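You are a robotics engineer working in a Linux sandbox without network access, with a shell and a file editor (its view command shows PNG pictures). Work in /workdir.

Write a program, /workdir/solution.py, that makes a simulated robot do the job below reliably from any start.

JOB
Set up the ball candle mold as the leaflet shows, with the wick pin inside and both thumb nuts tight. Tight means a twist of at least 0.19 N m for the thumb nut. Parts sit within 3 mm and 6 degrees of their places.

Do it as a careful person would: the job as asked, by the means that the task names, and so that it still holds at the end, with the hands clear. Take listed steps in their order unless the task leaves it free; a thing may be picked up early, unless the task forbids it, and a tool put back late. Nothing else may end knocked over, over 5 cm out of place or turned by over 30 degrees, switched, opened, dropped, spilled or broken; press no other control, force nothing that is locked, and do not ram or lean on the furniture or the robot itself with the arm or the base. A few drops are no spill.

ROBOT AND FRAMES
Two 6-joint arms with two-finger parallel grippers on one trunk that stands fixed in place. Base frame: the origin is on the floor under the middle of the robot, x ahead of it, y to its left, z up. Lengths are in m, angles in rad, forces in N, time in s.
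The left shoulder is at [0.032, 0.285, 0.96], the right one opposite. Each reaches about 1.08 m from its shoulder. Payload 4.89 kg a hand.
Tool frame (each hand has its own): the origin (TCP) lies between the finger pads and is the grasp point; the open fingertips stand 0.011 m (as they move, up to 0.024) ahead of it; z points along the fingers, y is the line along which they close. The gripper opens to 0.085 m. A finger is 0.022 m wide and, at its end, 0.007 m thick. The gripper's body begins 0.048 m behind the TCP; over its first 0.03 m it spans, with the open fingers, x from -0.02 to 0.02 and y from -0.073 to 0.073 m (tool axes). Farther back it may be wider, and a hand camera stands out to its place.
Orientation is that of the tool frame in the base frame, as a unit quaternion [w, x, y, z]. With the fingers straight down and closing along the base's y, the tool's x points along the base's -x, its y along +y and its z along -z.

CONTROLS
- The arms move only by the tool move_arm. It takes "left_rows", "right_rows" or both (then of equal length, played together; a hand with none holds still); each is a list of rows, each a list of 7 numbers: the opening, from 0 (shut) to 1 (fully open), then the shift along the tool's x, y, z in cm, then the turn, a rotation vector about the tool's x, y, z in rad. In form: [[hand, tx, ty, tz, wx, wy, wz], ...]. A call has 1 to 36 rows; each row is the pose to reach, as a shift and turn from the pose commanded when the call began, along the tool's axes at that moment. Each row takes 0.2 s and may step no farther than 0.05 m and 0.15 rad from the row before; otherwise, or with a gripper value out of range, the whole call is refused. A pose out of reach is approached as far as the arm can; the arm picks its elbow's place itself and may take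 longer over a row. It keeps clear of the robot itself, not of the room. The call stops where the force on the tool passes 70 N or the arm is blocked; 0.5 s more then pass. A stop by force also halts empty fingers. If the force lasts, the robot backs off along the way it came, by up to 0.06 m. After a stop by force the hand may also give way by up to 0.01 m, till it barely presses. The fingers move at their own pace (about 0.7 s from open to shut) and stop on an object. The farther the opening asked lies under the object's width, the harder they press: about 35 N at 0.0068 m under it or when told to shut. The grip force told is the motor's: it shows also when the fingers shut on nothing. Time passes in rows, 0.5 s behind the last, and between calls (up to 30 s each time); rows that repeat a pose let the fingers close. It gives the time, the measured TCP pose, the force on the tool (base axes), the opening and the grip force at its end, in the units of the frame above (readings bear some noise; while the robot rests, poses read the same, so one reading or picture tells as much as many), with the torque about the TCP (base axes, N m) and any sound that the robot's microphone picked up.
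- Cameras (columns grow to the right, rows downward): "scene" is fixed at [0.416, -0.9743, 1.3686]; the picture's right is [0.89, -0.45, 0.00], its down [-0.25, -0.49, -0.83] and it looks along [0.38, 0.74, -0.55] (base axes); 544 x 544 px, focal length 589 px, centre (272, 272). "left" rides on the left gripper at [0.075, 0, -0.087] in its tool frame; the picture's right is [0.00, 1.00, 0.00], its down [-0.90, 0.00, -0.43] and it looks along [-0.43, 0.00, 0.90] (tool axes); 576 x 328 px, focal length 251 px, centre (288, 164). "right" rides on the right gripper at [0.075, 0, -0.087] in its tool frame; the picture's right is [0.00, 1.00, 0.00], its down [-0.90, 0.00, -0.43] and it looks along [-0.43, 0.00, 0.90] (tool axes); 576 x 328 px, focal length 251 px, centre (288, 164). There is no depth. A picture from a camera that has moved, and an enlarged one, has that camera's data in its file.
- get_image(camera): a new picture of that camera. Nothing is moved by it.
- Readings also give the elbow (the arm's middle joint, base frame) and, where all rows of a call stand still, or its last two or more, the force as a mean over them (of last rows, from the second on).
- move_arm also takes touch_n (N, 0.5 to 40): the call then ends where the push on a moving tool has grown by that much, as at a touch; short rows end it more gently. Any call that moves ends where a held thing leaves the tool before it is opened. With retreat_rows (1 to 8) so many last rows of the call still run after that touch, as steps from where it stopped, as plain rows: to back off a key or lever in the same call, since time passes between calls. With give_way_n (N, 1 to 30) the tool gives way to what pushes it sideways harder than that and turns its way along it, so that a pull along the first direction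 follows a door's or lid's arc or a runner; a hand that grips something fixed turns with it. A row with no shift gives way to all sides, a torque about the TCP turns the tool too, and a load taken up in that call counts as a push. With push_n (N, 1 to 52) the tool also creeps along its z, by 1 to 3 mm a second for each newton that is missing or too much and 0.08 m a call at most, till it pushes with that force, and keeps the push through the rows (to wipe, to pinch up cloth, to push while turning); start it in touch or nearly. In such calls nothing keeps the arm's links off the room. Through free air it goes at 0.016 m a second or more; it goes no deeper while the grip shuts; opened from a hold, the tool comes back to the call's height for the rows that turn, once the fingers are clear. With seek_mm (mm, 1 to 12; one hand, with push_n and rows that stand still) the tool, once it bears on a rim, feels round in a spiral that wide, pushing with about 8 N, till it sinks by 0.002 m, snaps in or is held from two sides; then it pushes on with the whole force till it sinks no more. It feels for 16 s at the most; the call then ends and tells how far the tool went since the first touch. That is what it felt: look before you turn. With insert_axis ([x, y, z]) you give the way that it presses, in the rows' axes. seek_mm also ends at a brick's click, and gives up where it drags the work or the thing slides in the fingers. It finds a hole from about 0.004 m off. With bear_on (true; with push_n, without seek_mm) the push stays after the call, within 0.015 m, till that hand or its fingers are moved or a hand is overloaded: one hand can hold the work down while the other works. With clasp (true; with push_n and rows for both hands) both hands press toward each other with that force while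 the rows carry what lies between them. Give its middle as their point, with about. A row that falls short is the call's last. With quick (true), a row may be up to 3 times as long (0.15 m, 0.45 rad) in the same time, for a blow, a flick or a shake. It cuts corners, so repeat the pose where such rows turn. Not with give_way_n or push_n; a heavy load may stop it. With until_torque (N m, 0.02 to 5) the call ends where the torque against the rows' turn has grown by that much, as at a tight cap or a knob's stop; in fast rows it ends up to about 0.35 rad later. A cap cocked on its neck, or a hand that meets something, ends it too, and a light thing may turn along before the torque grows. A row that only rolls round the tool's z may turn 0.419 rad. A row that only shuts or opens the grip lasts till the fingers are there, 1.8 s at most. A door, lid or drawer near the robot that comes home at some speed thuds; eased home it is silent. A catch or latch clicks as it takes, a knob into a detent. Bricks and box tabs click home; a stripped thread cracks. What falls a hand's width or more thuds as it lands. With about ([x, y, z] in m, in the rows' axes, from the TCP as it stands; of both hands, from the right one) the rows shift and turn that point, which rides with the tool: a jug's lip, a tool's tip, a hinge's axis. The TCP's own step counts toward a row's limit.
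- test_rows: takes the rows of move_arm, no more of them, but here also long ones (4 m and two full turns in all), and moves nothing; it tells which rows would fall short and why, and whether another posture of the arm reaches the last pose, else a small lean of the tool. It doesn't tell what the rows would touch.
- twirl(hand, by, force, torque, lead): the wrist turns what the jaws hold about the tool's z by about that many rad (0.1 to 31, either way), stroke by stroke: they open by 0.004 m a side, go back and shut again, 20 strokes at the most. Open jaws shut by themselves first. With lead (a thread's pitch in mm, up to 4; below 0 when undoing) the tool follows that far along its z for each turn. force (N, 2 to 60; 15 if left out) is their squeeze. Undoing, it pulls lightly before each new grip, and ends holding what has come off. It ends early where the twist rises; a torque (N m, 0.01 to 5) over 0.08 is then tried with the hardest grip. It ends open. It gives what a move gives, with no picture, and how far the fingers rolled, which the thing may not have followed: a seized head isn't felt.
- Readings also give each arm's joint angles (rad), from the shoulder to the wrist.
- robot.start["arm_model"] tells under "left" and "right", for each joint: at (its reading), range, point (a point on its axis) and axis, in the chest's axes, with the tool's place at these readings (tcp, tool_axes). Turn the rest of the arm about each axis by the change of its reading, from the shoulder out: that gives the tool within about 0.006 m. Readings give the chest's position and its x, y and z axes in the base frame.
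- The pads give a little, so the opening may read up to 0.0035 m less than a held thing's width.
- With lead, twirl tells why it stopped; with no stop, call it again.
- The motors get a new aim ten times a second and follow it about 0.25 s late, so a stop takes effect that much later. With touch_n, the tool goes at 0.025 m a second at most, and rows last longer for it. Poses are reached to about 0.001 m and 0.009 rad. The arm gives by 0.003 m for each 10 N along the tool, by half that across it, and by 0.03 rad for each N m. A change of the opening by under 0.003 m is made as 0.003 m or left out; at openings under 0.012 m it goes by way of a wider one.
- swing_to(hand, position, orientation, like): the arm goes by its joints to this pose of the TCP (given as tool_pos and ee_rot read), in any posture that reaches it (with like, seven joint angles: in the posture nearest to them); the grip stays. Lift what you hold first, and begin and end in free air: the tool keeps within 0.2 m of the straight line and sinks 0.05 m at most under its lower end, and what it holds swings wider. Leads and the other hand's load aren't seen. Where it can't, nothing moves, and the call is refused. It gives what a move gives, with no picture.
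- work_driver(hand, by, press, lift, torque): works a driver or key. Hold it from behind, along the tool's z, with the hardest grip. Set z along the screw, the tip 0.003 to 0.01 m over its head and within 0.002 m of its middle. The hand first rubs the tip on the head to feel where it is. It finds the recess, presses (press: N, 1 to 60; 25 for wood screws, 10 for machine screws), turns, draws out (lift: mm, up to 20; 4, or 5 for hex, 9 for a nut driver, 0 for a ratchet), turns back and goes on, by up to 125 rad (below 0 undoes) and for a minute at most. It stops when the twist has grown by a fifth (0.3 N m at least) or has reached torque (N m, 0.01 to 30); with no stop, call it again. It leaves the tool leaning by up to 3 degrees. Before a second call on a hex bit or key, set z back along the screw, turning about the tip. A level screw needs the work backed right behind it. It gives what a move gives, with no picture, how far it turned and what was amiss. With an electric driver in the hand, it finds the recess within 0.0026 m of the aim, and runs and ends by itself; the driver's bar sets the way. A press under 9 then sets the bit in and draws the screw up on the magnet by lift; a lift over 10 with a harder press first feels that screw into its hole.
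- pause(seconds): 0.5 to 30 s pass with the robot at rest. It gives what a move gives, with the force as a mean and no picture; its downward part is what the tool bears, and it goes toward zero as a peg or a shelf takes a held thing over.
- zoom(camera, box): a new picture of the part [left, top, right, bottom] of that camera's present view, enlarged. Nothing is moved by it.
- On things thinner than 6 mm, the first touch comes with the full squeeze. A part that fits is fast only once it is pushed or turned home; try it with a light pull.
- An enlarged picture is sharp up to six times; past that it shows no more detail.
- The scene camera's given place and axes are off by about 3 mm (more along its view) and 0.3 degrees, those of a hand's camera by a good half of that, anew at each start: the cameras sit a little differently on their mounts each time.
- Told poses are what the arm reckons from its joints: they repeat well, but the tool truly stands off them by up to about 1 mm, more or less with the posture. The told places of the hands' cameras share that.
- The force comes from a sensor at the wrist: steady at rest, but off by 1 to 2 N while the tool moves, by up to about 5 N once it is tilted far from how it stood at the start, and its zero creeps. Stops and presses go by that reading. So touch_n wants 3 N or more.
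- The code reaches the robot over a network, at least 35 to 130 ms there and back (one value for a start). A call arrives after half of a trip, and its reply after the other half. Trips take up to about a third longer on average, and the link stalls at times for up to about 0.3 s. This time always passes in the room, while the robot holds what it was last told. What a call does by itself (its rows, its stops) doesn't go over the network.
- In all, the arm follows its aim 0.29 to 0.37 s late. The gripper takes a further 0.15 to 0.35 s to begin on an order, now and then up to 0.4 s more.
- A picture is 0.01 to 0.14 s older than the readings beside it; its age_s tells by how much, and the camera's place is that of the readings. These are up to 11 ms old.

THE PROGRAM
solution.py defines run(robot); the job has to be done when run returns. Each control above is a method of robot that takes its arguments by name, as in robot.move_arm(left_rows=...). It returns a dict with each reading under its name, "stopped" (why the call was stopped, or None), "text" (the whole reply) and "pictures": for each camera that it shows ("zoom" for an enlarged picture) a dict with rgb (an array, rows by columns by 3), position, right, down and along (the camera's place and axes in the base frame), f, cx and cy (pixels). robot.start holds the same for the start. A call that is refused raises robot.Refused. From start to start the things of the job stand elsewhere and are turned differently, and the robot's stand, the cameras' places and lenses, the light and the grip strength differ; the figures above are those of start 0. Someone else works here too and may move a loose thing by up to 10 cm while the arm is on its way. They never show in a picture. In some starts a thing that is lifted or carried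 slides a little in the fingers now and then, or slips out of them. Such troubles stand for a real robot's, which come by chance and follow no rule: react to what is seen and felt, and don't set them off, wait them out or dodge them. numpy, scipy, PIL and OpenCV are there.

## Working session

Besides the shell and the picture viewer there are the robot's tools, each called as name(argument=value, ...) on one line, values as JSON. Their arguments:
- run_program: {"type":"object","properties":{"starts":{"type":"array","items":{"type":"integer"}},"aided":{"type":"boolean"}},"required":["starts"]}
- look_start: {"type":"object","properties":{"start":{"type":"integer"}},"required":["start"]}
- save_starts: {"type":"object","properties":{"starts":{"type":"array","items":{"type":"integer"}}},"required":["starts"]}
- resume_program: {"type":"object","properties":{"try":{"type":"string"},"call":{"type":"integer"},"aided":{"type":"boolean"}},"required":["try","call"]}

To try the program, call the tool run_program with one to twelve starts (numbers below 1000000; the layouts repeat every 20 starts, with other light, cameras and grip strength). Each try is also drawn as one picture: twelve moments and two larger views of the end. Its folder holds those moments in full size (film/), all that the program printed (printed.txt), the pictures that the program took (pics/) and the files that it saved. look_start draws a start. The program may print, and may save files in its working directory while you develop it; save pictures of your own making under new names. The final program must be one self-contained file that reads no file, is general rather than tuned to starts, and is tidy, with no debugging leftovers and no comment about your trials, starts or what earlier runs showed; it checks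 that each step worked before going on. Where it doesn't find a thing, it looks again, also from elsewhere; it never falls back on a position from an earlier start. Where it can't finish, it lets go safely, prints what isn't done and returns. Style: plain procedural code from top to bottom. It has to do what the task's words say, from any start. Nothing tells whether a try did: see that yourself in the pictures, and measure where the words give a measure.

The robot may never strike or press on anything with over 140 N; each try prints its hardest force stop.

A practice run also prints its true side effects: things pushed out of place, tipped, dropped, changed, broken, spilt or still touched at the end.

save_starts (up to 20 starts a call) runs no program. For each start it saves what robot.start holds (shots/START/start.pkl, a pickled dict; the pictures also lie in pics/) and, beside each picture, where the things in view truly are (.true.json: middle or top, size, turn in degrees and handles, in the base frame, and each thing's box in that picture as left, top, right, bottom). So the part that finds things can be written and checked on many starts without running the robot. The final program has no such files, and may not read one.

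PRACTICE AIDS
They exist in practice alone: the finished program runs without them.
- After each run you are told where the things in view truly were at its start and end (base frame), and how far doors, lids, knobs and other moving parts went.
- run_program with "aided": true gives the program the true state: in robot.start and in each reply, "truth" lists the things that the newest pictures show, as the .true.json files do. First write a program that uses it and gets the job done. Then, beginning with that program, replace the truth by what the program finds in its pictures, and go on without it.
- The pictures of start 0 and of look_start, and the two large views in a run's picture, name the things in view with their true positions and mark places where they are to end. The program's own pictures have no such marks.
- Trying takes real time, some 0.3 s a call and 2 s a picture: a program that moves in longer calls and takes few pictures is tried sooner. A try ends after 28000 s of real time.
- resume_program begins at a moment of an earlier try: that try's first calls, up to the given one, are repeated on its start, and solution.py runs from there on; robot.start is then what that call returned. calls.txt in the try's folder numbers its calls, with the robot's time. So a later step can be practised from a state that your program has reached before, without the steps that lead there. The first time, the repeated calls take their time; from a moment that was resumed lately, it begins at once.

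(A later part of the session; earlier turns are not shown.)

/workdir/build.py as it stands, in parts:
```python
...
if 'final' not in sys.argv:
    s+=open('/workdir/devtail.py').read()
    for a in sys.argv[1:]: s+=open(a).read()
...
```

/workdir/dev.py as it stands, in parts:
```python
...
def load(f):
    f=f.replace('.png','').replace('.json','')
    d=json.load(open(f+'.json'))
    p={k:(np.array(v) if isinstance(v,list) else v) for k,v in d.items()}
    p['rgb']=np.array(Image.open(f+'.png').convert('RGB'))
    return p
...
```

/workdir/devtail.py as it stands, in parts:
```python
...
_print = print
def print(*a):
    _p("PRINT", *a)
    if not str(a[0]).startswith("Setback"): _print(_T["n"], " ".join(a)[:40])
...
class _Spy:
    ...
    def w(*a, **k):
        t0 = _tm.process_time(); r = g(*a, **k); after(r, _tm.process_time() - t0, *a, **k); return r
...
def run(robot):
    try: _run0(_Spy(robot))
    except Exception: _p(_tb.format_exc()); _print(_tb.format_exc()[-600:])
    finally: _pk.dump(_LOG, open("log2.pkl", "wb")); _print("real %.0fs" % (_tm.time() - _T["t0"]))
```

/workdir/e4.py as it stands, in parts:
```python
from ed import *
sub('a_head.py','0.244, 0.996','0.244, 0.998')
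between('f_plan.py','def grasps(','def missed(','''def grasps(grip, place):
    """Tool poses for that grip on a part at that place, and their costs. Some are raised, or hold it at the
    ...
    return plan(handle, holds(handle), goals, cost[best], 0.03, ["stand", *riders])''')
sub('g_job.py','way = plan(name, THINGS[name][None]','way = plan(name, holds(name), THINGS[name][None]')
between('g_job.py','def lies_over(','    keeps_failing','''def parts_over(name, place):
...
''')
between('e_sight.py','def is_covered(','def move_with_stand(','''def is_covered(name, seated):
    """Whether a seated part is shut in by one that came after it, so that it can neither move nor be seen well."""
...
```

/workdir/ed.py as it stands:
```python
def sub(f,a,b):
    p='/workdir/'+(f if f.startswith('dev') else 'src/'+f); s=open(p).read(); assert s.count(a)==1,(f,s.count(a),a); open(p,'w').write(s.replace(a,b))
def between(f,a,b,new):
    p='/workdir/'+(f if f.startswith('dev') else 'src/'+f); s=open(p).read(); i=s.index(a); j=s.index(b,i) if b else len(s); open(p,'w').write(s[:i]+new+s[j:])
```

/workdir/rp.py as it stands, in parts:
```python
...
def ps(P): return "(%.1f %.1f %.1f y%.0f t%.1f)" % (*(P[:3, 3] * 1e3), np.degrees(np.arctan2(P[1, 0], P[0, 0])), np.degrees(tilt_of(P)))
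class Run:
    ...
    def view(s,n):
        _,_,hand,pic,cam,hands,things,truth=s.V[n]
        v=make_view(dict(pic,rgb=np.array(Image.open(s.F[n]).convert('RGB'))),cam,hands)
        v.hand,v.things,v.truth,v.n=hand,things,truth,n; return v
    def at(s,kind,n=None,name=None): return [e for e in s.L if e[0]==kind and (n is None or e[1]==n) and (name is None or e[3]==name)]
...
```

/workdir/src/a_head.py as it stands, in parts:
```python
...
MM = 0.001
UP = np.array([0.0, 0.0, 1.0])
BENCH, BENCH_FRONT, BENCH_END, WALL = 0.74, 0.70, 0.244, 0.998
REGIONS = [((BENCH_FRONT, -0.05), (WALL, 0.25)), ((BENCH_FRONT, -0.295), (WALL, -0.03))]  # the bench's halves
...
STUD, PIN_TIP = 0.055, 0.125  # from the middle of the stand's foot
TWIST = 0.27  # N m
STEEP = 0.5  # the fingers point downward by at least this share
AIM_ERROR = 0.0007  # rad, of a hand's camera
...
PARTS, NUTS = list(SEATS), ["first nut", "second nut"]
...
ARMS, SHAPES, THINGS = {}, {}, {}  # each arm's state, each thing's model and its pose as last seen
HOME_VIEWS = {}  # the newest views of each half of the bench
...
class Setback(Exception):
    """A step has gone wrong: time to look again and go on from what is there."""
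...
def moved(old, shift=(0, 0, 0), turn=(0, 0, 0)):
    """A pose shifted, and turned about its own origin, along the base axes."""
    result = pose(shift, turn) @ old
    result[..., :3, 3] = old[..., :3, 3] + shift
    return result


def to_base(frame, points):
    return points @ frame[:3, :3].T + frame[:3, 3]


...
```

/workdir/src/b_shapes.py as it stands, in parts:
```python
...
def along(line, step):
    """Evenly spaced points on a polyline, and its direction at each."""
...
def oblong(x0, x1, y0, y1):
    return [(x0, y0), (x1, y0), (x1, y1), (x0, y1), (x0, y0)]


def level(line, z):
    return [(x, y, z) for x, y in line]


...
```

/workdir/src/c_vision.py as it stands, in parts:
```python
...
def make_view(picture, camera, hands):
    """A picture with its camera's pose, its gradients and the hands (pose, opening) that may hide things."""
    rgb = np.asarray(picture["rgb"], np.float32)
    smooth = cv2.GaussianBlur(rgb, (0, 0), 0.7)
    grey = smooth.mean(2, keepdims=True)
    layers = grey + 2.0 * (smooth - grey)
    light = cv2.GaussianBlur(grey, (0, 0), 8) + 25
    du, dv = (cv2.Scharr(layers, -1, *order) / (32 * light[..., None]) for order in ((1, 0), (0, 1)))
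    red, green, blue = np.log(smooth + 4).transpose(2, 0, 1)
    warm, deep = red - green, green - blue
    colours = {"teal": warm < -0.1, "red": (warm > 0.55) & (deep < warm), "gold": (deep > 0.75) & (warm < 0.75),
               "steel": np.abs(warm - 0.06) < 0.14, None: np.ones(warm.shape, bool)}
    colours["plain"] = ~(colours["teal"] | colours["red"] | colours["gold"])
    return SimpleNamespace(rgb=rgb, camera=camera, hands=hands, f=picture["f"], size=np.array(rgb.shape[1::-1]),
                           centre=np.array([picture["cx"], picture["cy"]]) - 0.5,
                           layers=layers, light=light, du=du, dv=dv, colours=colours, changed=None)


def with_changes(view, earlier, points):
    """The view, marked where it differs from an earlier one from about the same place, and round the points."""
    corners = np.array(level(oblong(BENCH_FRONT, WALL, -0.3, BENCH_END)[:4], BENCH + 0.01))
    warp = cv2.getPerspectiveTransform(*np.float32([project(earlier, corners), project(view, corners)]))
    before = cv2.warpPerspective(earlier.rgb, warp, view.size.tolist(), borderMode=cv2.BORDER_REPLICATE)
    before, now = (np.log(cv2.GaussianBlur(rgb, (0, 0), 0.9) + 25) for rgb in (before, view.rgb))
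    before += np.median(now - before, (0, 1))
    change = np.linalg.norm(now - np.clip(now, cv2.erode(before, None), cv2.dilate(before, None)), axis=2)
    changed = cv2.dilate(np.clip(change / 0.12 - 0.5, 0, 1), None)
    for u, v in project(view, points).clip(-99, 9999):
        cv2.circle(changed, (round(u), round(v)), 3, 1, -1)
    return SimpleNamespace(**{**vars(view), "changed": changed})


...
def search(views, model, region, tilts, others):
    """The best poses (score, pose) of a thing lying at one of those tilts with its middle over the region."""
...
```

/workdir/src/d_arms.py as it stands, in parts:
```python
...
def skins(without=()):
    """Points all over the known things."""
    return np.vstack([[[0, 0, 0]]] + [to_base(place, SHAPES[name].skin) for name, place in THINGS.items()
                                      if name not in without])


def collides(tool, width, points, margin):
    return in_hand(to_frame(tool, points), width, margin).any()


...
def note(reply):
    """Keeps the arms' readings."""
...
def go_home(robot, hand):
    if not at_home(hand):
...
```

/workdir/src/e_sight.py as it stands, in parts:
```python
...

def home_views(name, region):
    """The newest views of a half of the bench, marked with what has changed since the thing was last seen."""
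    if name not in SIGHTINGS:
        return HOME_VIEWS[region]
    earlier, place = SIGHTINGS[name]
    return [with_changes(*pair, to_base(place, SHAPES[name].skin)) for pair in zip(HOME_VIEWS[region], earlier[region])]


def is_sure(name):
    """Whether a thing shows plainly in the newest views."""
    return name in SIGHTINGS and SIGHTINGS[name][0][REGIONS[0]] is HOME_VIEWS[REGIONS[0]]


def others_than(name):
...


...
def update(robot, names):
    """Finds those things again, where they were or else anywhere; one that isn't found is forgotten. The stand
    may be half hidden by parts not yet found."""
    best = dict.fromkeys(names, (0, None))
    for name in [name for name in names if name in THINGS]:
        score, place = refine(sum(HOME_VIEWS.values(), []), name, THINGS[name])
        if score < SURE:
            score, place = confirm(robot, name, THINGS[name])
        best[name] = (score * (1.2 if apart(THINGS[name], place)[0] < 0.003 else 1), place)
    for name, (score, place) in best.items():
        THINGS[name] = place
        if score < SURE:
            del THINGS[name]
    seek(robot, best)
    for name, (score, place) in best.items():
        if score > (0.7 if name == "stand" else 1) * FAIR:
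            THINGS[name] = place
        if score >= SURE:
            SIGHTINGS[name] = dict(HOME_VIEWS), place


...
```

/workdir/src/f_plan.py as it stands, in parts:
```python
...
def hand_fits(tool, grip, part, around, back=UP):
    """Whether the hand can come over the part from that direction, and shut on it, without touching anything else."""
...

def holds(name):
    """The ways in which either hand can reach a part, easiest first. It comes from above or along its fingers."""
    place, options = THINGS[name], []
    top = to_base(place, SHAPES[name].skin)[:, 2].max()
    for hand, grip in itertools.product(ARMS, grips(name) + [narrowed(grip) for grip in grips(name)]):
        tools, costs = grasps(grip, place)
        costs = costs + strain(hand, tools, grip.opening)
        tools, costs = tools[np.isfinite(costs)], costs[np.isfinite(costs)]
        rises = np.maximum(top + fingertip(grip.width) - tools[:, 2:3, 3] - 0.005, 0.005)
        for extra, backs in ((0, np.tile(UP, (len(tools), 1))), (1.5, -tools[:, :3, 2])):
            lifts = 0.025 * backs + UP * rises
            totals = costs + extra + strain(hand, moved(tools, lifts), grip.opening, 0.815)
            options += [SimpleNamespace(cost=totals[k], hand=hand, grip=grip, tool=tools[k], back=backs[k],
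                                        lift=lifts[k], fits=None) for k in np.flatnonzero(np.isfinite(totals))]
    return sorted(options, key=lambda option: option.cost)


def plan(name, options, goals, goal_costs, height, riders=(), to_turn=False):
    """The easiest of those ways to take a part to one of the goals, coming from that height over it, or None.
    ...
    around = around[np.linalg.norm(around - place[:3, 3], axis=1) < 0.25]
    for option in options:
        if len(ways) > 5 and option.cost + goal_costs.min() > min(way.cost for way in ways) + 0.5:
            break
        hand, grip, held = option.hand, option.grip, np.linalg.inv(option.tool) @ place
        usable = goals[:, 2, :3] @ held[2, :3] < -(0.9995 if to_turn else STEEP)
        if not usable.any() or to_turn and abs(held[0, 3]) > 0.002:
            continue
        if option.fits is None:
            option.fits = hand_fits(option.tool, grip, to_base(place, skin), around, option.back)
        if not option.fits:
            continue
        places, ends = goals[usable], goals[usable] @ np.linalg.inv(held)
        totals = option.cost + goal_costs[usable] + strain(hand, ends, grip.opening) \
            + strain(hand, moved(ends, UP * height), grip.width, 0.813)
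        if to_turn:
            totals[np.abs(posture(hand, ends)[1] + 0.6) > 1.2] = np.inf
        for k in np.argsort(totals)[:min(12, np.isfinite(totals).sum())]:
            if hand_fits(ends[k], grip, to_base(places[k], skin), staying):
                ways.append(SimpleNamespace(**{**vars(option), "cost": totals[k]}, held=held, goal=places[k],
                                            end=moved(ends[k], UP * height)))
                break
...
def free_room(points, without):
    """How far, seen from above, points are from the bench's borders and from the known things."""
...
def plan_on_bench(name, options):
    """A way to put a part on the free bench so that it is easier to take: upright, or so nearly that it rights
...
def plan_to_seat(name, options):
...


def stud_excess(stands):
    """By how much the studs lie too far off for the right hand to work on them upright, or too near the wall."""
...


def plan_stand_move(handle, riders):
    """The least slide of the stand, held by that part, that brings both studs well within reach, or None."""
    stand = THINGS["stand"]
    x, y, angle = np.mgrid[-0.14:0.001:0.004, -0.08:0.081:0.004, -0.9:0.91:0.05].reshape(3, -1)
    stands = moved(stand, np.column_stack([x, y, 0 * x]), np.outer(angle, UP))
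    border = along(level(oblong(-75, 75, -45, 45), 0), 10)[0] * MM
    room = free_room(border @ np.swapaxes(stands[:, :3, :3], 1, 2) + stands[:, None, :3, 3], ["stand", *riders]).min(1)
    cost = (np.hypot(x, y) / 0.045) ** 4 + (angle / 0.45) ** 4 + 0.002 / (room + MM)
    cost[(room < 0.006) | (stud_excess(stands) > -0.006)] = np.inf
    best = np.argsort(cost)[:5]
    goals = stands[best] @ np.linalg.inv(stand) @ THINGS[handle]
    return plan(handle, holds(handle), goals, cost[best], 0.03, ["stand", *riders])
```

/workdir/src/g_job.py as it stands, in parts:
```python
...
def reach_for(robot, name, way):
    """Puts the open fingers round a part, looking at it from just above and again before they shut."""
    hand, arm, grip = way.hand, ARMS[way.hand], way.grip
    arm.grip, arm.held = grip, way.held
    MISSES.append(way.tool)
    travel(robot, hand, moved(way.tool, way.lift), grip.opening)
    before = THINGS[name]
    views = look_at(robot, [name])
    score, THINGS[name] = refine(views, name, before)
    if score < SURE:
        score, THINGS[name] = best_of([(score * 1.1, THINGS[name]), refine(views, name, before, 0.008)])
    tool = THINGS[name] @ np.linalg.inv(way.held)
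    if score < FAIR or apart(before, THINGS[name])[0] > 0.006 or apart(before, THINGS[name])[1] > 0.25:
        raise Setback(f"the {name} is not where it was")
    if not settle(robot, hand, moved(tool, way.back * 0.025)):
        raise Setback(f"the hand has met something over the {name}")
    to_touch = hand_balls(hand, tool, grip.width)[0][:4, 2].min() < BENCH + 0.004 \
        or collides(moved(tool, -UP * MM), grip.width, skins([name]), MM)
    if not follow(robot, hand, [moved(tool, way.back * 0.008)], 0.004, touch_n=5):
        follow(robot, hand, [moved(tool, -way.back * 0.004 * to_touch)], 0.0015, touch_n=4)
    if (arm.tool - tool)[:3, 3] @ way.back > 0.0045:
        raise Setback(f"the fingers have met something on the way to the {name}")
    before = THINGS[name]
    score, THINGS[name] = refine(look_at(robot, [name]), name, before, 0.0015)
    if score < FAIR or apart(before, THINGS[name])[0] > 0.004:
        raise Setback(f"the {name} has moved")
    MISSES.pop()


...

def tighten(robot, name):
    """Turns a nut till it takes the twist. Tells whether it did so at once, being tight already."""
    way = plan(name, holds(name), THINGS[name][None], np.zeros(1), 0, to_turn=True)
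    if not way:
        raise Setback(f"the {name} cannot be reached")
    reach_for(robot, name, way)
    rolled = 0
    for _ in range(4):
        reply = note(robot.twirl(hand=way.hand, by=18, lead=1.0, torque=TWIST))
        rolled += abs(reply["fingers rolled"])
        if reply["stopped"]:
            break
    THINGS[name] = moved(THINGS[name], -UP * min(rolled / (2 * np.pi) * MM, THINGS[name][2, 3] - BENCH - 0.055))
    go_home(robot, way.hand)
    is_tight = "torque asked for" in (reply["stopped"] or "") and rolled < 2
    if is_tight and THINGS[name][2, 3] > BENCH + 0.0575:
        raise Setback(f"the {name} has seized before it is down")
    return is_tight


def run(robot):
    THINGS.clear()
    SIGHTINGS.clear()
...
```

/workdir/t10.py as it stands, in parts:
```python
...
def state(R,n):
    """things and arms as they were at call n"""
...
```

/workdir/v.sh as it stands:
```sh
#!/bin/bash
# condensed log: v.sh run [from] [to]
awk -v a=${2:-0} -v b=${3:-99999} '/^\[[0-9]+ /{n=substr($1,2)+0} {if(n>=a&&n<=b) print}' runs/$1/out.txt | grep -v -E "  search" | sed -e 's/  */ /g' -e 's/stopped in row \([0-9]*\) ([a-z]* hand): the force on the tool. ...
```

```bash
cd /workdir; ./v.sh 021_start59 | head -90
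```

```text
[17 27] mount [-0.1 -0.4 -2. ] [-1.6 1.5 0.9] (843 -24 740.0 y91 t0) 0.74
[24 42] mount [-0.6 -3.2 -2.4] [ 1.7 -0.4 -0. ] (845 -23 740.0 y91 t0) 0.73
[26 42] refine stand 0.68 (843 -23 740.0 y90 t0) err [-0.8 -0.1 0. ] y-1 T0
[26 42] refine stand 0.60 (844 -24 740.0 y91 t0) err [ 0.4 -0.7 0. ] y-0 T0
[26 42] offsets [(array([0.9, 0.2, 0. ]), array([ 0.8, -0.3, -0. ])), (array([-0.9, -0.2, -0. ]), array([-0.4, 0.3, -0. ]))]
[46 42] SURVEY 22s B59 G66 C81 F68 N65 D64 L66 W62 S72
[46 42] PLAN lower half left 0.13 [ 0. 0. 32.] tool (787 152 776.9 y129 t173) end (843 -23 790.6 y141 t173) 1s
[50 74] refine lower half 0.69 (787 152 740.2 y80 t0) err [-0.6 0.4 0.2] y-0 T0
[61 84] refine lower half 0.69 (787 153 740.4 y80 t0) err [-0.6 0.6 0.4] y-0 T0
[62 86] TOOK lower half 0.0772
[68 101] held 0.68/0.68(1) (843 -24 782.0 y90 t0) mv [-0.9 -0.2 0.1] 0 err [-0.8 0.4 -0. ] y-0 T0 S58 [-0.1 0.1 0. ] y-0
[71 108] move_arm left F [-0.7, -0.3, 1.8] M [0.11, -0.1, 0.02] w 0.0772 touch 20
[73 108] held 0.67/0.67(1) (844 -23 754.6 y90 t0) mv [ 0.4 -0.1 -0.5] 0 err [-0.7 -0.2 -0.4] y0 T0 S61 [0.1 0. 0. ] y-0
[74 110] RELEASED
[81 118] SURVEY l 3s B73 G64 C58 F63 N53 D62 L54 W54 S68
[81 118] PLAN wick pin right 0.04 [ 0. 0. 65.] tool (857 -165 825.5 y177 t173) end (842 -24 836.5 y-164 t173) 1s
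[84 126] refine wick pin 0.60 (859 -166 745.6 y42 t0) err [-0.6 -0.5 0.6] y0 T0
[90 134] refine wick pin 0.60 (859 -166 745.3 y42 t0) err [-0.6 -0.7 0.3] y0 T0
[91 135] TOOK wick pin 0.0031
[96 146] held 0.49/0.52(28) (844 -24 772.0 y61 t0) mv [ 0.4 -0.5 0.2] 0 err [-0.1 -0.1 0. ] y0 T0 S62 [-0.3 -0.4 0. ] y-0 L61 [-0.5 -1.1 0. ] y0
[100 154] move_arm right F [0.1, 0.5, 0.9] M [-0.03, 0.02, 0.03] w 0.0031 touch 13
[102 154] held 0.42/0.47(28) (845 -24 758.7 y61 t1) mv [ 0.4 -0.3 0.9] 1 err [-0.7 -0.4 0.7] y0 T0 S60 [-0.2 -0.3 0. ] y-0 L63 [-0.4 -1. 0. ] y0
[103 158] RELEASED
[111 164] SURVEY lw 3s B75 G66 C60 F64 N55 D62 W59* S68 L54
[111 164] PLAN gasket right 1.24 [54. 0. 1.5] tool (903 -243 777.6 y180 t173) end (845 -75 816.0 y91 t173) 0s
[115 174] refine gasket 0.67 (851 -243 754.1 y-0 t0) err [-1.2 -0.3 0.6] y-0 T0
[120 179] refine gasket 0.64 (851 -244 754.3 y-0 t0) err [-0.8 -0.6 0.8] y-0 T0
[121 181] TOOK gasket 0.0201
[128 194] held 0.60/0.60(1) (845 -22 879.7 y-90 t0) mv [0.4 0.7 0.2] 1 err [-0.4 -0.1 0.2] y0 T0 S59 [-0.2 -0.2 0. ] y-1
[131 199] move_arm right F [0.6, 0.2, 0.7] M [-0.02, 0.09, -0.02] w 0.0092 stopped in row 10 (right hand): the held thing left the tool; the commanded 
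[131 199] PRINT Setback: the gasket has slipped out of the fingers
[144 207] SURVEY lw 6s B75 G67** C62 F64 N56 D62 S71 W59*
[144 207] PLAN gasket left 1.13 [-54. 0. 1.5] tool (844 31 812.5 y98 t180) end (843 31 816.1 y91 t180) 0s
[148 220] refine gasket 0.62 (852 -22 789.1 y-82 t0) err [ 0.1 -0.4 0.6] y-0 T0
[153 226] refine gasket 0.62 (852 -22 788.8 y-82 t0) err [ 0.1 -0.5 0.3] y0 T0
[154 228] TOOK gasket 0.0211
[156 231] move_arm left F [-1.7, 2.1, 1.1] M [0.08, -0.08, -0.08] w 0.0207 touch 2
[159 232] held 0.20/0.63(2) (851 -24 815.6 y-80 t20) mv [ 0.3 2.7 -16.4] 21 err [-0.1 0.3 -0. ] y-0 T21
[165 238] held 0.63/0.63(1) (841 -24 878.4 y-92 t2) mv [-2.9 -1.3 -1.8] 3 err [-0.3 -0.3 -0.1] y-0 T2 S68 [-0.5 -0. -0. ] y-0
[165 238] PRINT Setback: the gasket lies badly in the hand
[167 238] held 0.70/0.70(1) (840 -24 878.1 y-93 t2) mv [-0.2 0.1 -0.3] 0 err [-0.5 0.7 -0.4] y-1 T2
[169 248] move_arm left F [-1.6, -0.8, -0.3] M [0.16, -0.32, -0.01] w 0.0201 touch 7
[172 249] held 0.69/0.69(1) (780 110 793.8 y-152 t10) mv [0.2 0.3 9.7] 10 err [ 0.5 0.4 -0.7] y-0 T10
[173 251] move_arm left F [-1.4, -0.8, 2.5] M [0.08, -0.14, 0.01] w 0.0201 touch 4
[176 252] held 0.70/0.70(1) (780 111 792.2 y-152 t8) mv [-0.1 0.4 5.4] 6 err [ 0. -0. -0.3] y-0 T9
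[177 254] move_arm left F [-0.4, -0.7, 1.4] M [0.14, -0.11, 0.01] w 0.0201 touch 3
[180 256] held 0.69/0.69(1) (781 111 792.9 y-152 t8) mv [-0.4 0.7 3.9] 6 err [-0.2 0.6 0.4] y-0 T8
[181 257] move_arm left F [-0.8, -1.0, 1.7] M [0.18, -0.12, 0.07] w 0.0085 stopped in row 3 (left hand): the held thing left the tool; the commanded p 
[181 257] PRINT Setback: the gasket has slipped out of the fingers
[221 267] SURVEY 169s B75 gasket:LOST(0.01 0.01) C61 F64 N56 D62 S72 L48********** W38***** !(897 -82 749.0 y4 t86) err [ 150. -188.5 -24. ] y-0 T71
[228 403] refine lower half 0.52 (750 190 739.3 y-65 t0) err [-0.3 0.2 -0.7] y0 T0
[228 403] CLOSER lower half (750 190 739.3 y-65 t0) err [-0.3 0.2 -0.7] y0 T0 65s
[228 403] PLAN lower half left 0.13 [ 0. 0. 32.] tool (749 190 775.9 y150 t173) end (844 -21 790.6 y127 t173) 1s
[231 437] refine lower half 0.47 (750 190 740.2 y-65 t0) err [-0.5 0.4 0.2] y0 T0
[231 437] refine lower half 0.47 (749 190 740.2 y-65 t0) err [-0.5 0.4 0.2] y0 T0
[236 442] refine lower half 0.13 (749 190 739.1 y-65 t2) err [-3.1 -3.6 -5.9] y-1 T21
[236 442] PRINT Setback: the lower half has moved
[258 449] SURVEY 53s B74 G62 (736 147 765.0 y33 t28) C61 F66 N57 D62 L51** W60***** (764 215 756.6 y-14 t67) S72
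[265 520] refine gasket 0.66 (735 147 764.4 y33 t27) err [-0.2 0.1 -0.2] y-1 T28
[265 520] CLOSER gasket (735 147 765.0 y33 t28) err [-0.2 0.1 0.3] y-1 T28 22s
[265 520] PLAN gasket right 2.74 [54. 0. 1.5] tool (768 164 806.8 y-148 t145) end (732 8 766.5 y-70 t173) 0s
[269 550] refine gasket 0.57 (736 147 764.4 y33 t28) err [ 0.1 0.1 -0.3] y-1 T28
[277 558] refine gasket 0.59 (735 146 764.1 y34 t28) err [-0.2 -0.2 -0.6] y-0 T28
[278 559] TOOK gasket 0.0201
[284 572] held 0.56/0.56(1) (751 -41 765.5 y110 t0) mv [ 0.7 -1.5 0.7] 1 err [-0.4 -0.3 -0. ] y0 T1
[286 577] move_arm right F [0.1, 0.5, 0.8] M [-0.03, 0.01, 0.01] w 0.0201 touch 17
[287 578] RELEASED
[293 585] SURVEY 3s B75 G71 C61 F65 N57 D62 L57 W51 (764 215 755.8 y-14 t66) S72
[300 604] refine wick pin 0.56 (764 215 755.5 y-14 t67) err [-0.4 -0.1 -0.7] y0 T67
[300 604] CLOSER wick pin (764 215 755.5 y-14 t67) err [-0.4 -0.1 -0.7] y0 T67 17s
[300 604] PLAN wick pin left 2.22 [ 0. 0. 90.] tool (729 127 797.3 y68 t120) end (759 81 844.0 y143 t173) 1s
[304 629] refine wick pin 0.61 (764 215 754.7 y68 t68) err [-0.3 -0.4 -1.6] y-0 T67
[312 637] refine wick pin 0.63 (764 215 755.2 y68 t68) err [-0.1 0. -1.2] y0 T67
[313 639] TOOK wick pin 0.0031
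[319 650] held 0.61/0.61(1) (758 81 760.8 y144 t1) mv [-2. 0.8 0.9] 1 err [-0.4 0.1 0.8] y-0 T1
[322 657] move_arm left F [-0.8, -0.5, 2.1] M [0.1, -0.1, 0.04] w 0.0031 touch 16
[323 658] RELEASED
[328 663] SURVEY 3s B75 G71 C60 F65 N55 D61 L55 W61 S72
[328 663] PLAN lower half left 0.07 [ 0. 0. 32.] tool (757 199 776.8 y163 t173) end (844 -21 790.6 y142 t173) 1s
[331 674] refine lower half 0.66 (757 199 740.2 y-67 t0) err [-1. 0. 0.2] y0 T0
[337 681] refine lower half 0.66 (757 199 740.3 y-67 t0) err [-1.2 -0. 0.3] y0 T0
[338 684] TOOK lower half 0.0775
[340 693] move_arm left F [-1.0, 0.1, 0.5] M [-0.01, -0.14, 0.03] w 0.0666 stopped in row 7 (left hand): the held thing left the tool; the commanded p 
[340 693] PRINT Setback: the lower half has slipped out of the fingers
[353 700] SURVEY 28s B74 G71 C61 F65 N56 D61 L66** wick pin:LOST(0.08 0.05) S70
[353 700] PLAN lower half left 0.06 [ 0. 0. 32.] tool (784 110 776.9 y170 t173) end (844 -21 790.6 y142 t173) 1s
[357 740] refine lower half 0.72 (784 110 740.3 y-60 t0) err [-0.8 -0.6 0.3] y-1 T0
[362 746] refine lower half 0.71 (784 110 740.3 y-60 t0) err [-1.1 -0.6 0.3] y-1 T0
[363 749] TOOK lower half 0.0775
[368 763] held 0.69/0.69(1) (845 -22 782.3 y-88 t0) mv [ 0.3 -0.7 -0.1] 0 err [-0.1 0.2 0.3] y-0 T0 S58 [-0.5 0. 0. ] y-0
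```

```bash
cd /workdir; cp solution.py old/sol_021.py; cat > solution.py <<'E'
import numpy as np
def run(robot):
    s=robot.start
    h='left' if s['left_tool_pos'][2]<0.9 else 'right'
    print(h,s[h+'_tool_pos'],s[h+'_joint angles'],s[h+'_opening'],s[h+'_moment'])
    def mv(rows,**k):
        r=robot.move_arm(**{h+'_rows':rows},**k); return r
    for rep in range(2):
        r=mv([[0.014/0.085,0,0,0,0,0,0]]*3); m0=r[h+'_moment'][2]
        print('shut',r[h+'_opening'],r[h+'_gripper_force'],r[h+'_moment'],r[h+'_contact_force'])
        out=[]
        for k in range(10):
            r=mv([[0.014/0.085,0,0,0,0,0,0.04]]*3); out.append(round(r[h+'_moment'][2]-m0,3))
        print('steps',out,r[h+'_gripper_force'],r[h+'_contact_force'])
        mv([[0.04/0.085,0,0,0,0,0,0]]*2); mv([[0.04/0.085,0,0,0,0,0,-0.4]])
    for f,t in ((15,0.27),(15,0.27),(60,0.27),(60,0.27),(60,0.27),(15,0.22),(15,0.22),(60,0.22),(60,0.22),(60,0.35)):
        t0=r['t']; r=robot.twirl(hand=h,by=4,force=f,torque=t)
        print(f,t,r['fingers rolled'],r['strokes'],(r['stopped'] or '')[-25:],round(r['t']-t0),r[h+'_tool_pos'],r.get('sound'))
E
```

```text
(no output)
```

resume_program(try="021_start60", call=408)

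```text
start 60: the program ran to its end; ended at 1081 s after 36 calls; force stops 0; side effects: none; picture: runs/022_start60/film.png
truly, at the start (base frame, m): mold stand middle [0.839, -0.018, 0.771], turned -83.0 degrees; lower mold half middle [0.77, 0.153, 0.757], turned -82.0 degrees; wick pin middle [0.874, -0.172, 0.799], turned -90.0 degrees; red gasket middle [0.866, -0.25, 0.755], turned 0.0 degrees; domed mold half middle [0.89, 0.155, 0.761], turned -91.0 degrees; yellow pouring cup middle [0.926, -0.172, 0.762], turned -90.0 degrees; thumb nut middle [0.833, -0.172, 0.758], turned -90.0 degrees; thumb nut middle [0.791, -0.171, 0.758], turned -90.0 degrees; wick bar middle [0.628, 0.314, 0.746], turned 0.0 degrees; wick bar middle [0.628, 0.361, 0.746], turned 0.0 degrees; wick bar middle [0.628, 0.408, 0.746], turned 0.0 degrees; wick bar middle [0.628, 0.455, 0.746], turned 0.0 degrees; parts board middle [0.866, -0.22, 0.748], turned -90.0 degrees; red wick stopper middle [0.683, 0.525, 0.746], turned -90.0 degrees; red wick stopper middle [0.733, 0.525, 0.746], turned -90.0 degrees; leaflet middle [0.869, -0.527, 0.873], turned -94.0 degrees
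truly, at the end (base frame, m): mold stand middle [0.839, -0.018, 0.771], turned -83.0 degrees; lower mold half middle [0.839, -0.018, 0.771], turned -83.0 degrees; wick pin middle [0.839, -0.019, 0.811], turned -48.0 degrees; red gasket middle [0.838, -0.018, 0.79], turned 97.0 degrees; domed mold half middle [0.839, -0.018, 0.812], turned -83.0 degrees; yellow pouring cup middle [0.926, -0.172, 0.762], turned -90.0 degrees; thumb nut middle [0.846, -0.072, 0.814], turned 157.0 degrees; thumb nut middle [0.832, 0.037, 0.808], turned -40.0 degrees; parts board middle [0.866, -0.22, 0.748], turned -90.0 degrees; wick bar middle [0.628, 0.314, 0.746], turned 0.0 degrees; wick bar middle [0.628, 0.361, 0.746], turned 0.0 degrees; wick bar middle [0.628, 0.408, 0.746], turned 0.0 degrees; leaflet middle [0.869, -0.527, 0.873], turned -94.0 degrees
left [0.8321, 0.0365, 0.8344] [0.302, 1.07, 0.0, 0.723, 1.775, 1.56, -2.114] 0.0364 [-0.02, -0.08, 0.0]
shut 0.0241 17.8 [-0.02, -0.02, 0.06] [-1.1, 0.4, 0.1]
steps [0.14, 0.11, 0.1, 0.1, 0.09, 0.07, 0.04, 0.05, 0.03, -0.01] 20.5 [-0.9, 0.0, 0.7]
shut 0.0241 19.3 [-0.01, -0.13, -0.01] [-0.1, -0.4, -0.2]
steps [0.22, 0.17, 0.2, 0.19, 0.16, 0.15, 0.14, 0.11, 0.11, 0.09] 21.1 [-0.6, -0.1, 0.5]
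15 0.27 3.997 5  41 [0.8314, 0.0363, 0.8345] None
15 0.27 0.367 2 e to the torque asked for 23 [0.8314, 0.0363, 0.8343] None
60 0.27 3.997 3  22 [0.8314, 0.0367, 0.8344] None
60 0.27 0.838 2 e to the torque asked for 16 [0.8314, 0.0365, 0.8344] None
60 0.27 3.264 4 e to the torque asked for 31 [0.8317, 0.0364, 0.8344] None
15 0.22 0.0 2 e to the torque asked for 12 [0.8316, 0.0364, 0.8344] None
15 0.22 0.0 2 e to the torque asked for 12 [0.8316, 0.0363, 0.8343] None
60 0.22 0.0 2 e to the torque asked for 14 [0.8316, 0.0363, 0.8343] None
60 0.22 0.0 2 e to the torque asked for 13 [0.8315, 0.0364, 0.8343] None
60 0.35 3.997 3  22 [0.8315, 0.0367, 0.8335] None
```

```bash
cd /workdir; python - <<'E'
from ed import *
# --- tightening
sub('a_head.py','''TWIST = 0.27  # N m
''','''NUT_DOWN, PITCH = 0.055, 0.001  # height of a tight nut over the bench, and its thread's lead
TWIST, LEAST_TWIST = 0.27, 0.23  # N m: what a nut is given, and what will do where the fingers slip before that
''')
between('g_job.py','def tighten(','def run(','''def tighten(robot, name):
    """Turns a nut till it takes the twist. Tells whether it did and was seen to be down before."""
    way = plan(name, holds(name), THINGS[name][None], np.zeros(1), 0, to_turn=True)
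    if not way:
        raise Setback(f"the {name} cannot be reached")
    reach_for(robot, name, way)
    gap, rolled = THINGS[name][2, 3] - BENCH - NUT_DOWN, 0
    for angle, twist in [(18, TWIST)] * round(gap / PITCH / 2.6) + [(8, TWIST), (8, LEAST_TWIST), (8, LEAST_TWIST)]:
        reply = note(robot.twirl(hand=way.hand, by=angle, lead=PITCH / MM, torque=twist))
        rolled += abs(reply["fingers rolled"])
        if reply["stopped"]:
            break
    THINGS[name] = moved(THINGS[name], -UP * min(rolled / (2 * np.pi) * PITCH, gap))
    go_home(robot, way.hand)
    if "torque asked for" not in (reply["stopped"] or ""):
        raise Setback(f"the {name} does not take the twist")
    if gap > 0.0025 and rolled < 2:
        raise Setback(f"the {name} has seized before it is down")
    return gap <= 0.0025


''')
# --- do not pinch what lies under a part
sub('g_job.py','''        or collides(moved(tool, -UP * MM), grip.width, skins([name]), MM)''','''        or collides(moved(tool, -UP * 0.002), grip.opening, skins([name]), MM)''')
sub('f_plan.py','''def holds(name):''','''def grip_risk(option, part, around):
    """What counts against a hold: that the hand does not fit there, or that its fingers, shut a little too low,
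    would pinch something else along with the part."""
    if not hand_fits(option.tool, option.grip, part, around, option.back):
        return np.inf
    lower = moved(option.tool, -UP * 0.002)
    return 5 * (collides(lower, option.grip.width, around, MM) and not collides(lower, option.grip.opening, around, MM))


def holds(name):''')
sub('f_plan.py','lift=lifts[k], fits=None)','lift=lifts[k], risk=None)')
sub('f_plan.py','''        if option.fits is None:
            option.fits = hand_fits(option.tool, grip, to_base(place, skin), around, option.back)
        if not option.fits:
            continue''','''        if option.risk is None:
            option.risk = grip_risk(option, to_base(place, skin), around)
        if np.isinf(option.risk):
            continue''')
sub('f_plan.py','totals = option.cost + goal_costs[usable] +','totals = option.cost + option.risk + goal_costs[usable] +')
# --- memory
sub('c_vision.py','''    rgb = np.asarray(picture["rgb"], np.float32)
    smooth = cv2.GaussianBlur(rgb, (0, 0), 0.7)''','''    rgb = np.array(picture["rgb"], np.uint8)
    smooth = cv2.GaussianBlur(np.float32(rgb), (0, 0), 0.7)''')
sub('c_vision.py','''    before = cv2.warpPerspective(earlier.rgb, warp, view.size.tolist(), borderMode=cv2.BORDER_REPLICATE)
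    before, now = (np.log(cv2.GaussianBlur(rgb, (0, 0), 0.9) + 25) for rgb in (before, view.rgb))''','''    before = cv2.warpPerspective(np.float32(earlier.rgb), warp, view.size.tolist(), borderMode=cv2.BORDER_REPLICATE)
    before, now = (np.log(cv2.GaussianBlur(rgb, (0, 0), 0.9) + 25) for rgb in (before, np.float32(view.rgb)))''')
sub('e_sight.py','''def home_views(name, region):''','''def keepsakes():
    """As much of the newest views from home as it takes to tell later what has changed."""
    return {region: [SimpleNamespace(rgb=view.rgb, camera=view.camera, f=view.f, centre=view.centre) for view in views]
            for region, views in HOME_VIEWS.items()}


def home_views(name, region):''')
sub('e_sight.py','SIGHTINGS[name][0][REGIONS[0]] is HOME_VIEWS[REGIONS[0]]','SIGHTINGS[name][0][REGIONS[0]][0].rgb is HOME_VIEWS[REGIONS[0]][0].rgb')
sub('e_sight.py','SIGHTINGS[name] = dict(HOME_VIEWS), place','SIGHTINGS[name] = keepsakes(), place')
between('f_plan.py','''    border = along(level(oblong(-75''','''    best = np.argsort(cost)[:5]''','''    room = np.full(len(stands), np.inf)
    for point in along(level(oblong(-75, 75, -45, 45), 0), 10)[0] * MM:
        room = np.minimum(room, free_room(stands[:, :3, :3] @ point + stands[:, :3, 3], ["stand", *riders]))
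    cost = (np.hypot(x, y) / 0.045) ** 4 + (angle / 0.45) ** 4 + 0.002 / (room + MM)
    cost[(room < 0.006) | (stud_excess(stands) > -0.006)] = np.inf
''')
sub('devtail.py','''_print("real %.0fs" % (_tm.time() - _T["t0"]))''','''_print("real %.0fs %dMB" % (_tm.time() - _T["t0"], __import__("resource").getrusage(0).ru_maxrss // 1024))''')
E
python build.py; cat rp.py | head -40; python - <<'E'
from PIL import Image
import pickle,glob
s=pickle.load(open(glob.glob('/workdir/shots/*/start.pkl')[0],'rb')); p=s['pictures']['left']['rgb']; print(type(p),p.dtype,p.max())
E
```

```text
1713 lines
import glob,pickle,time,json,sys
from PIL import Image
from lg import sheet
for f in sorted(glob.glob('/workdir/src/*.py')): exec(open(f).read())
np.set_printoptions(precision=1,suppress=True,linewidth=170)
SHAPES.update(make_shapes())
for h in SIDES: ARMS[h]=SimpleNamespace(offset=np.zeros(3),tool=home(h),load=None,width=OPEN,opening=OPEN)
def ps(P): return "(%.1f %.1f %.1f y%.0f t%.1f)" % (*(P[:3, 3] * 1e3), np.degrees(np.arctan2(P[1, 0], P[0, 0])), np.degrees(tilt_of(P)))
class Run:
    def __init__(s,run):
        s.run=run; s.L=pickle.load(open(f'/workdir/runs/{run}/log2.pkl','rb')); s.V={e[1]:e for e in s.L if e[0]=='view'}
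        s.F=dict(zip(s.V,sorted(glob.glob(f'/workdir/runs/{run}/pics/*_zoom.png'),key=lambda f:int(f.split('/')[-1][:-9]))[-len(s.V):]))
    def view(s,n):
        _,_,hand,pic,cam,hands,things,truth=s.V[n]
        v=make_view(dict(pic,rgb=np.array(Image.open(s.F[n]).convert('RGB'))),cam,hands)
        v.hand,v.things,v.truth,v.n=hand,things,truth,n; return v
    def at(s,kind,n=None,name=None): return [e for e in s.L if e[0]==kind and (n is None or e[1]==n) and (name is None or e[3]==name)]
def draw(v,things,k=1,names=None):
    im=cv2.resize(np.uint8(v.rgb),None,fx=k,fy=k,interpolation=cv2.INTER_CUBIC); items=[(SHAPES[n],P) for n,P in things.items()]
    for n,P in things.items():
        if names is not None and n not in names: continue
        pts,_=outline(SHAPES[n],P,v.camera[:3,3]); s=visible(v,pts,items)
        for u in project(v,pts[s]):
            x,y=(u+0.5)*k-0.5; cv2.circle(im,(int(x*16),int(y*16)),10,(0,255,0),-1,cv2.LINE_AA,4)
    return im
def crop(v,im,p,k,r):
    u=((project(v,p)+0.5)*k).astype(int); im=np.pad(im,((r,r),(r,r),(0,0))); u=np.clip(u,0,np.array(im.shape[1::-1])-2*r); return im[u[1]:u[1]+2*r,u[0]:u[0]+2*r]
if __name__=='__main__':
    R=Run(sys.argv[1]); ims=[]
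    for a in sys.argv[2:]:
        v=R.view(int(a.rstrip('o'))); later=[e for e in R.L if e[0] in('view',) and e[1]>v.n+3]
        ims.append((draw(v,later[0][6] if a.endswith('oo') and later else v.things) if a.endswith('o') else np.uint8(v.rgb),a+v.hand))
    sheet(ims,'/workdir/pics/a.png',2)
<class 'numpy.ndarray'> uint8 255
```

```bash
cd /workdir; cat > t19.py <<'E'
from t10 import *
import resource
def mb(): return resource.getrusage(0).ru_maxrss//1024
print('base',mb())
R=Run('021_start59'); state(R,144)
t=time.time(); o=holds('gasket'); w=plan_to_seat('gasket',o); print(mb(),len(o),w and (w.hand,w.cost,w.risk,w.grip.point*1e3,w.grip.width,ps(w.tool)),time.time()-t)
t=time.time(); w=plan_on_bench('gasket',o); print(mb(),w and (w.hand,w.cost,w.risk,w.grip.point*1e3,w.grip.width,ps(w.tool)),time.time()-t)
R=Run('021_start67'); 
for s in R.at('survey'):
    if s[2]==['lower half']:
        state(R,s[1]); t=time.time(); w=plan_stand_move('lower half',['lower half']); print(mb(),w.hand,w.cost,ps(w.goal),time.time()-t); break
state(R,R.at('survey')[0][1])
for n in PARTS:
    t=time.time(); o=holds(n); w=plan_to_seat(n,o); print(n,mb(),len(o),w and (w.hand,round(w.cost,2),w.risk,w.grip.point*1e3),round(time.time()-t,1))
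ks=[k for k in R.V if k<=R.at('survey')[0][1]][:4]; views=[R.view(k) for k in ks]; print('views',mb())
for n,t in (('wick pin',[1.52]),('gasket',[0.2,0.4]),('first nut',[1.57])):
    r=search(views[2:],SHAPES[n],REGIONS[1],t,others_than(n)); print(n,mb())
E
python t19.py; grep PLAN runs/021_start67/out.txt | head -3 | cut -c1-200
```

```text
base 129
138 11012 ('right', np.float64(3.229685027735042), np.int64(0), array([-54. ,   0. ,   1.5]), 0.02, '(844.8 25.6 814.8 y-82 t165.1)') 1.1781668663024902
138 ('left', np.float64(4.533978573770734), np.int64(0), array([-54. ,   0. ,   1.5]), 0.02, '(844.1 30.7 815.5 y98 t180.0)') 0.45086240768432617
206 right 1.958425674452796 (848.8 -50.9 753.8 y-95 t0.0) 0.7525739669799805
lower half 206 29330 ('right', np.float64(0.44), np.int64(0), array([ 0.,  0., 32.])) 1.0
wick pin 206 49582 ('right', np.float64(0.46), np.int64(0), array([ 0.,  0., 65.])) 1.7
gasket 206 3072 ('right', np.float64(2.77), np.int64(0), array([54. ,  0. ,  1.5])) 0.5
dome 206 12100 ('left', np.float64(0.4), np.int64(0), array([ 0.,  0., 38.])) 0.6
first nut 206 23616 None 1.4
second nut 206 20986 ('right', np.float64(0.21), np.int64(0), array([ 0.,  0., 21.])) 0.5
cup 206 17066 ('left', np.float64(7.51), np.int64(0), array([ 0.,  0., 30.])) 6.5
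views 206
wick pin 231
gasket 241
first nut 241
[46 43] PLAN lower half right 0.45 [ 0.  0. 32.]  tool (776 161 776.3 y-111 t156) end (888 -33 790.3 y-136 t156) 1s
[78 115] PLAN lower half right 1.97 [ 0.  0. 32.]  tool (888 -32 790.3 y-153 t165) end (848 -52 790.3 y-130 t165) 0s
[106 146] PLAN lower half right 0.29 [ 0.  0. 32.]  tool (866 -32 790.6 y-157 t173) end (842 -40 790.6 y-146 t173) 0s
```

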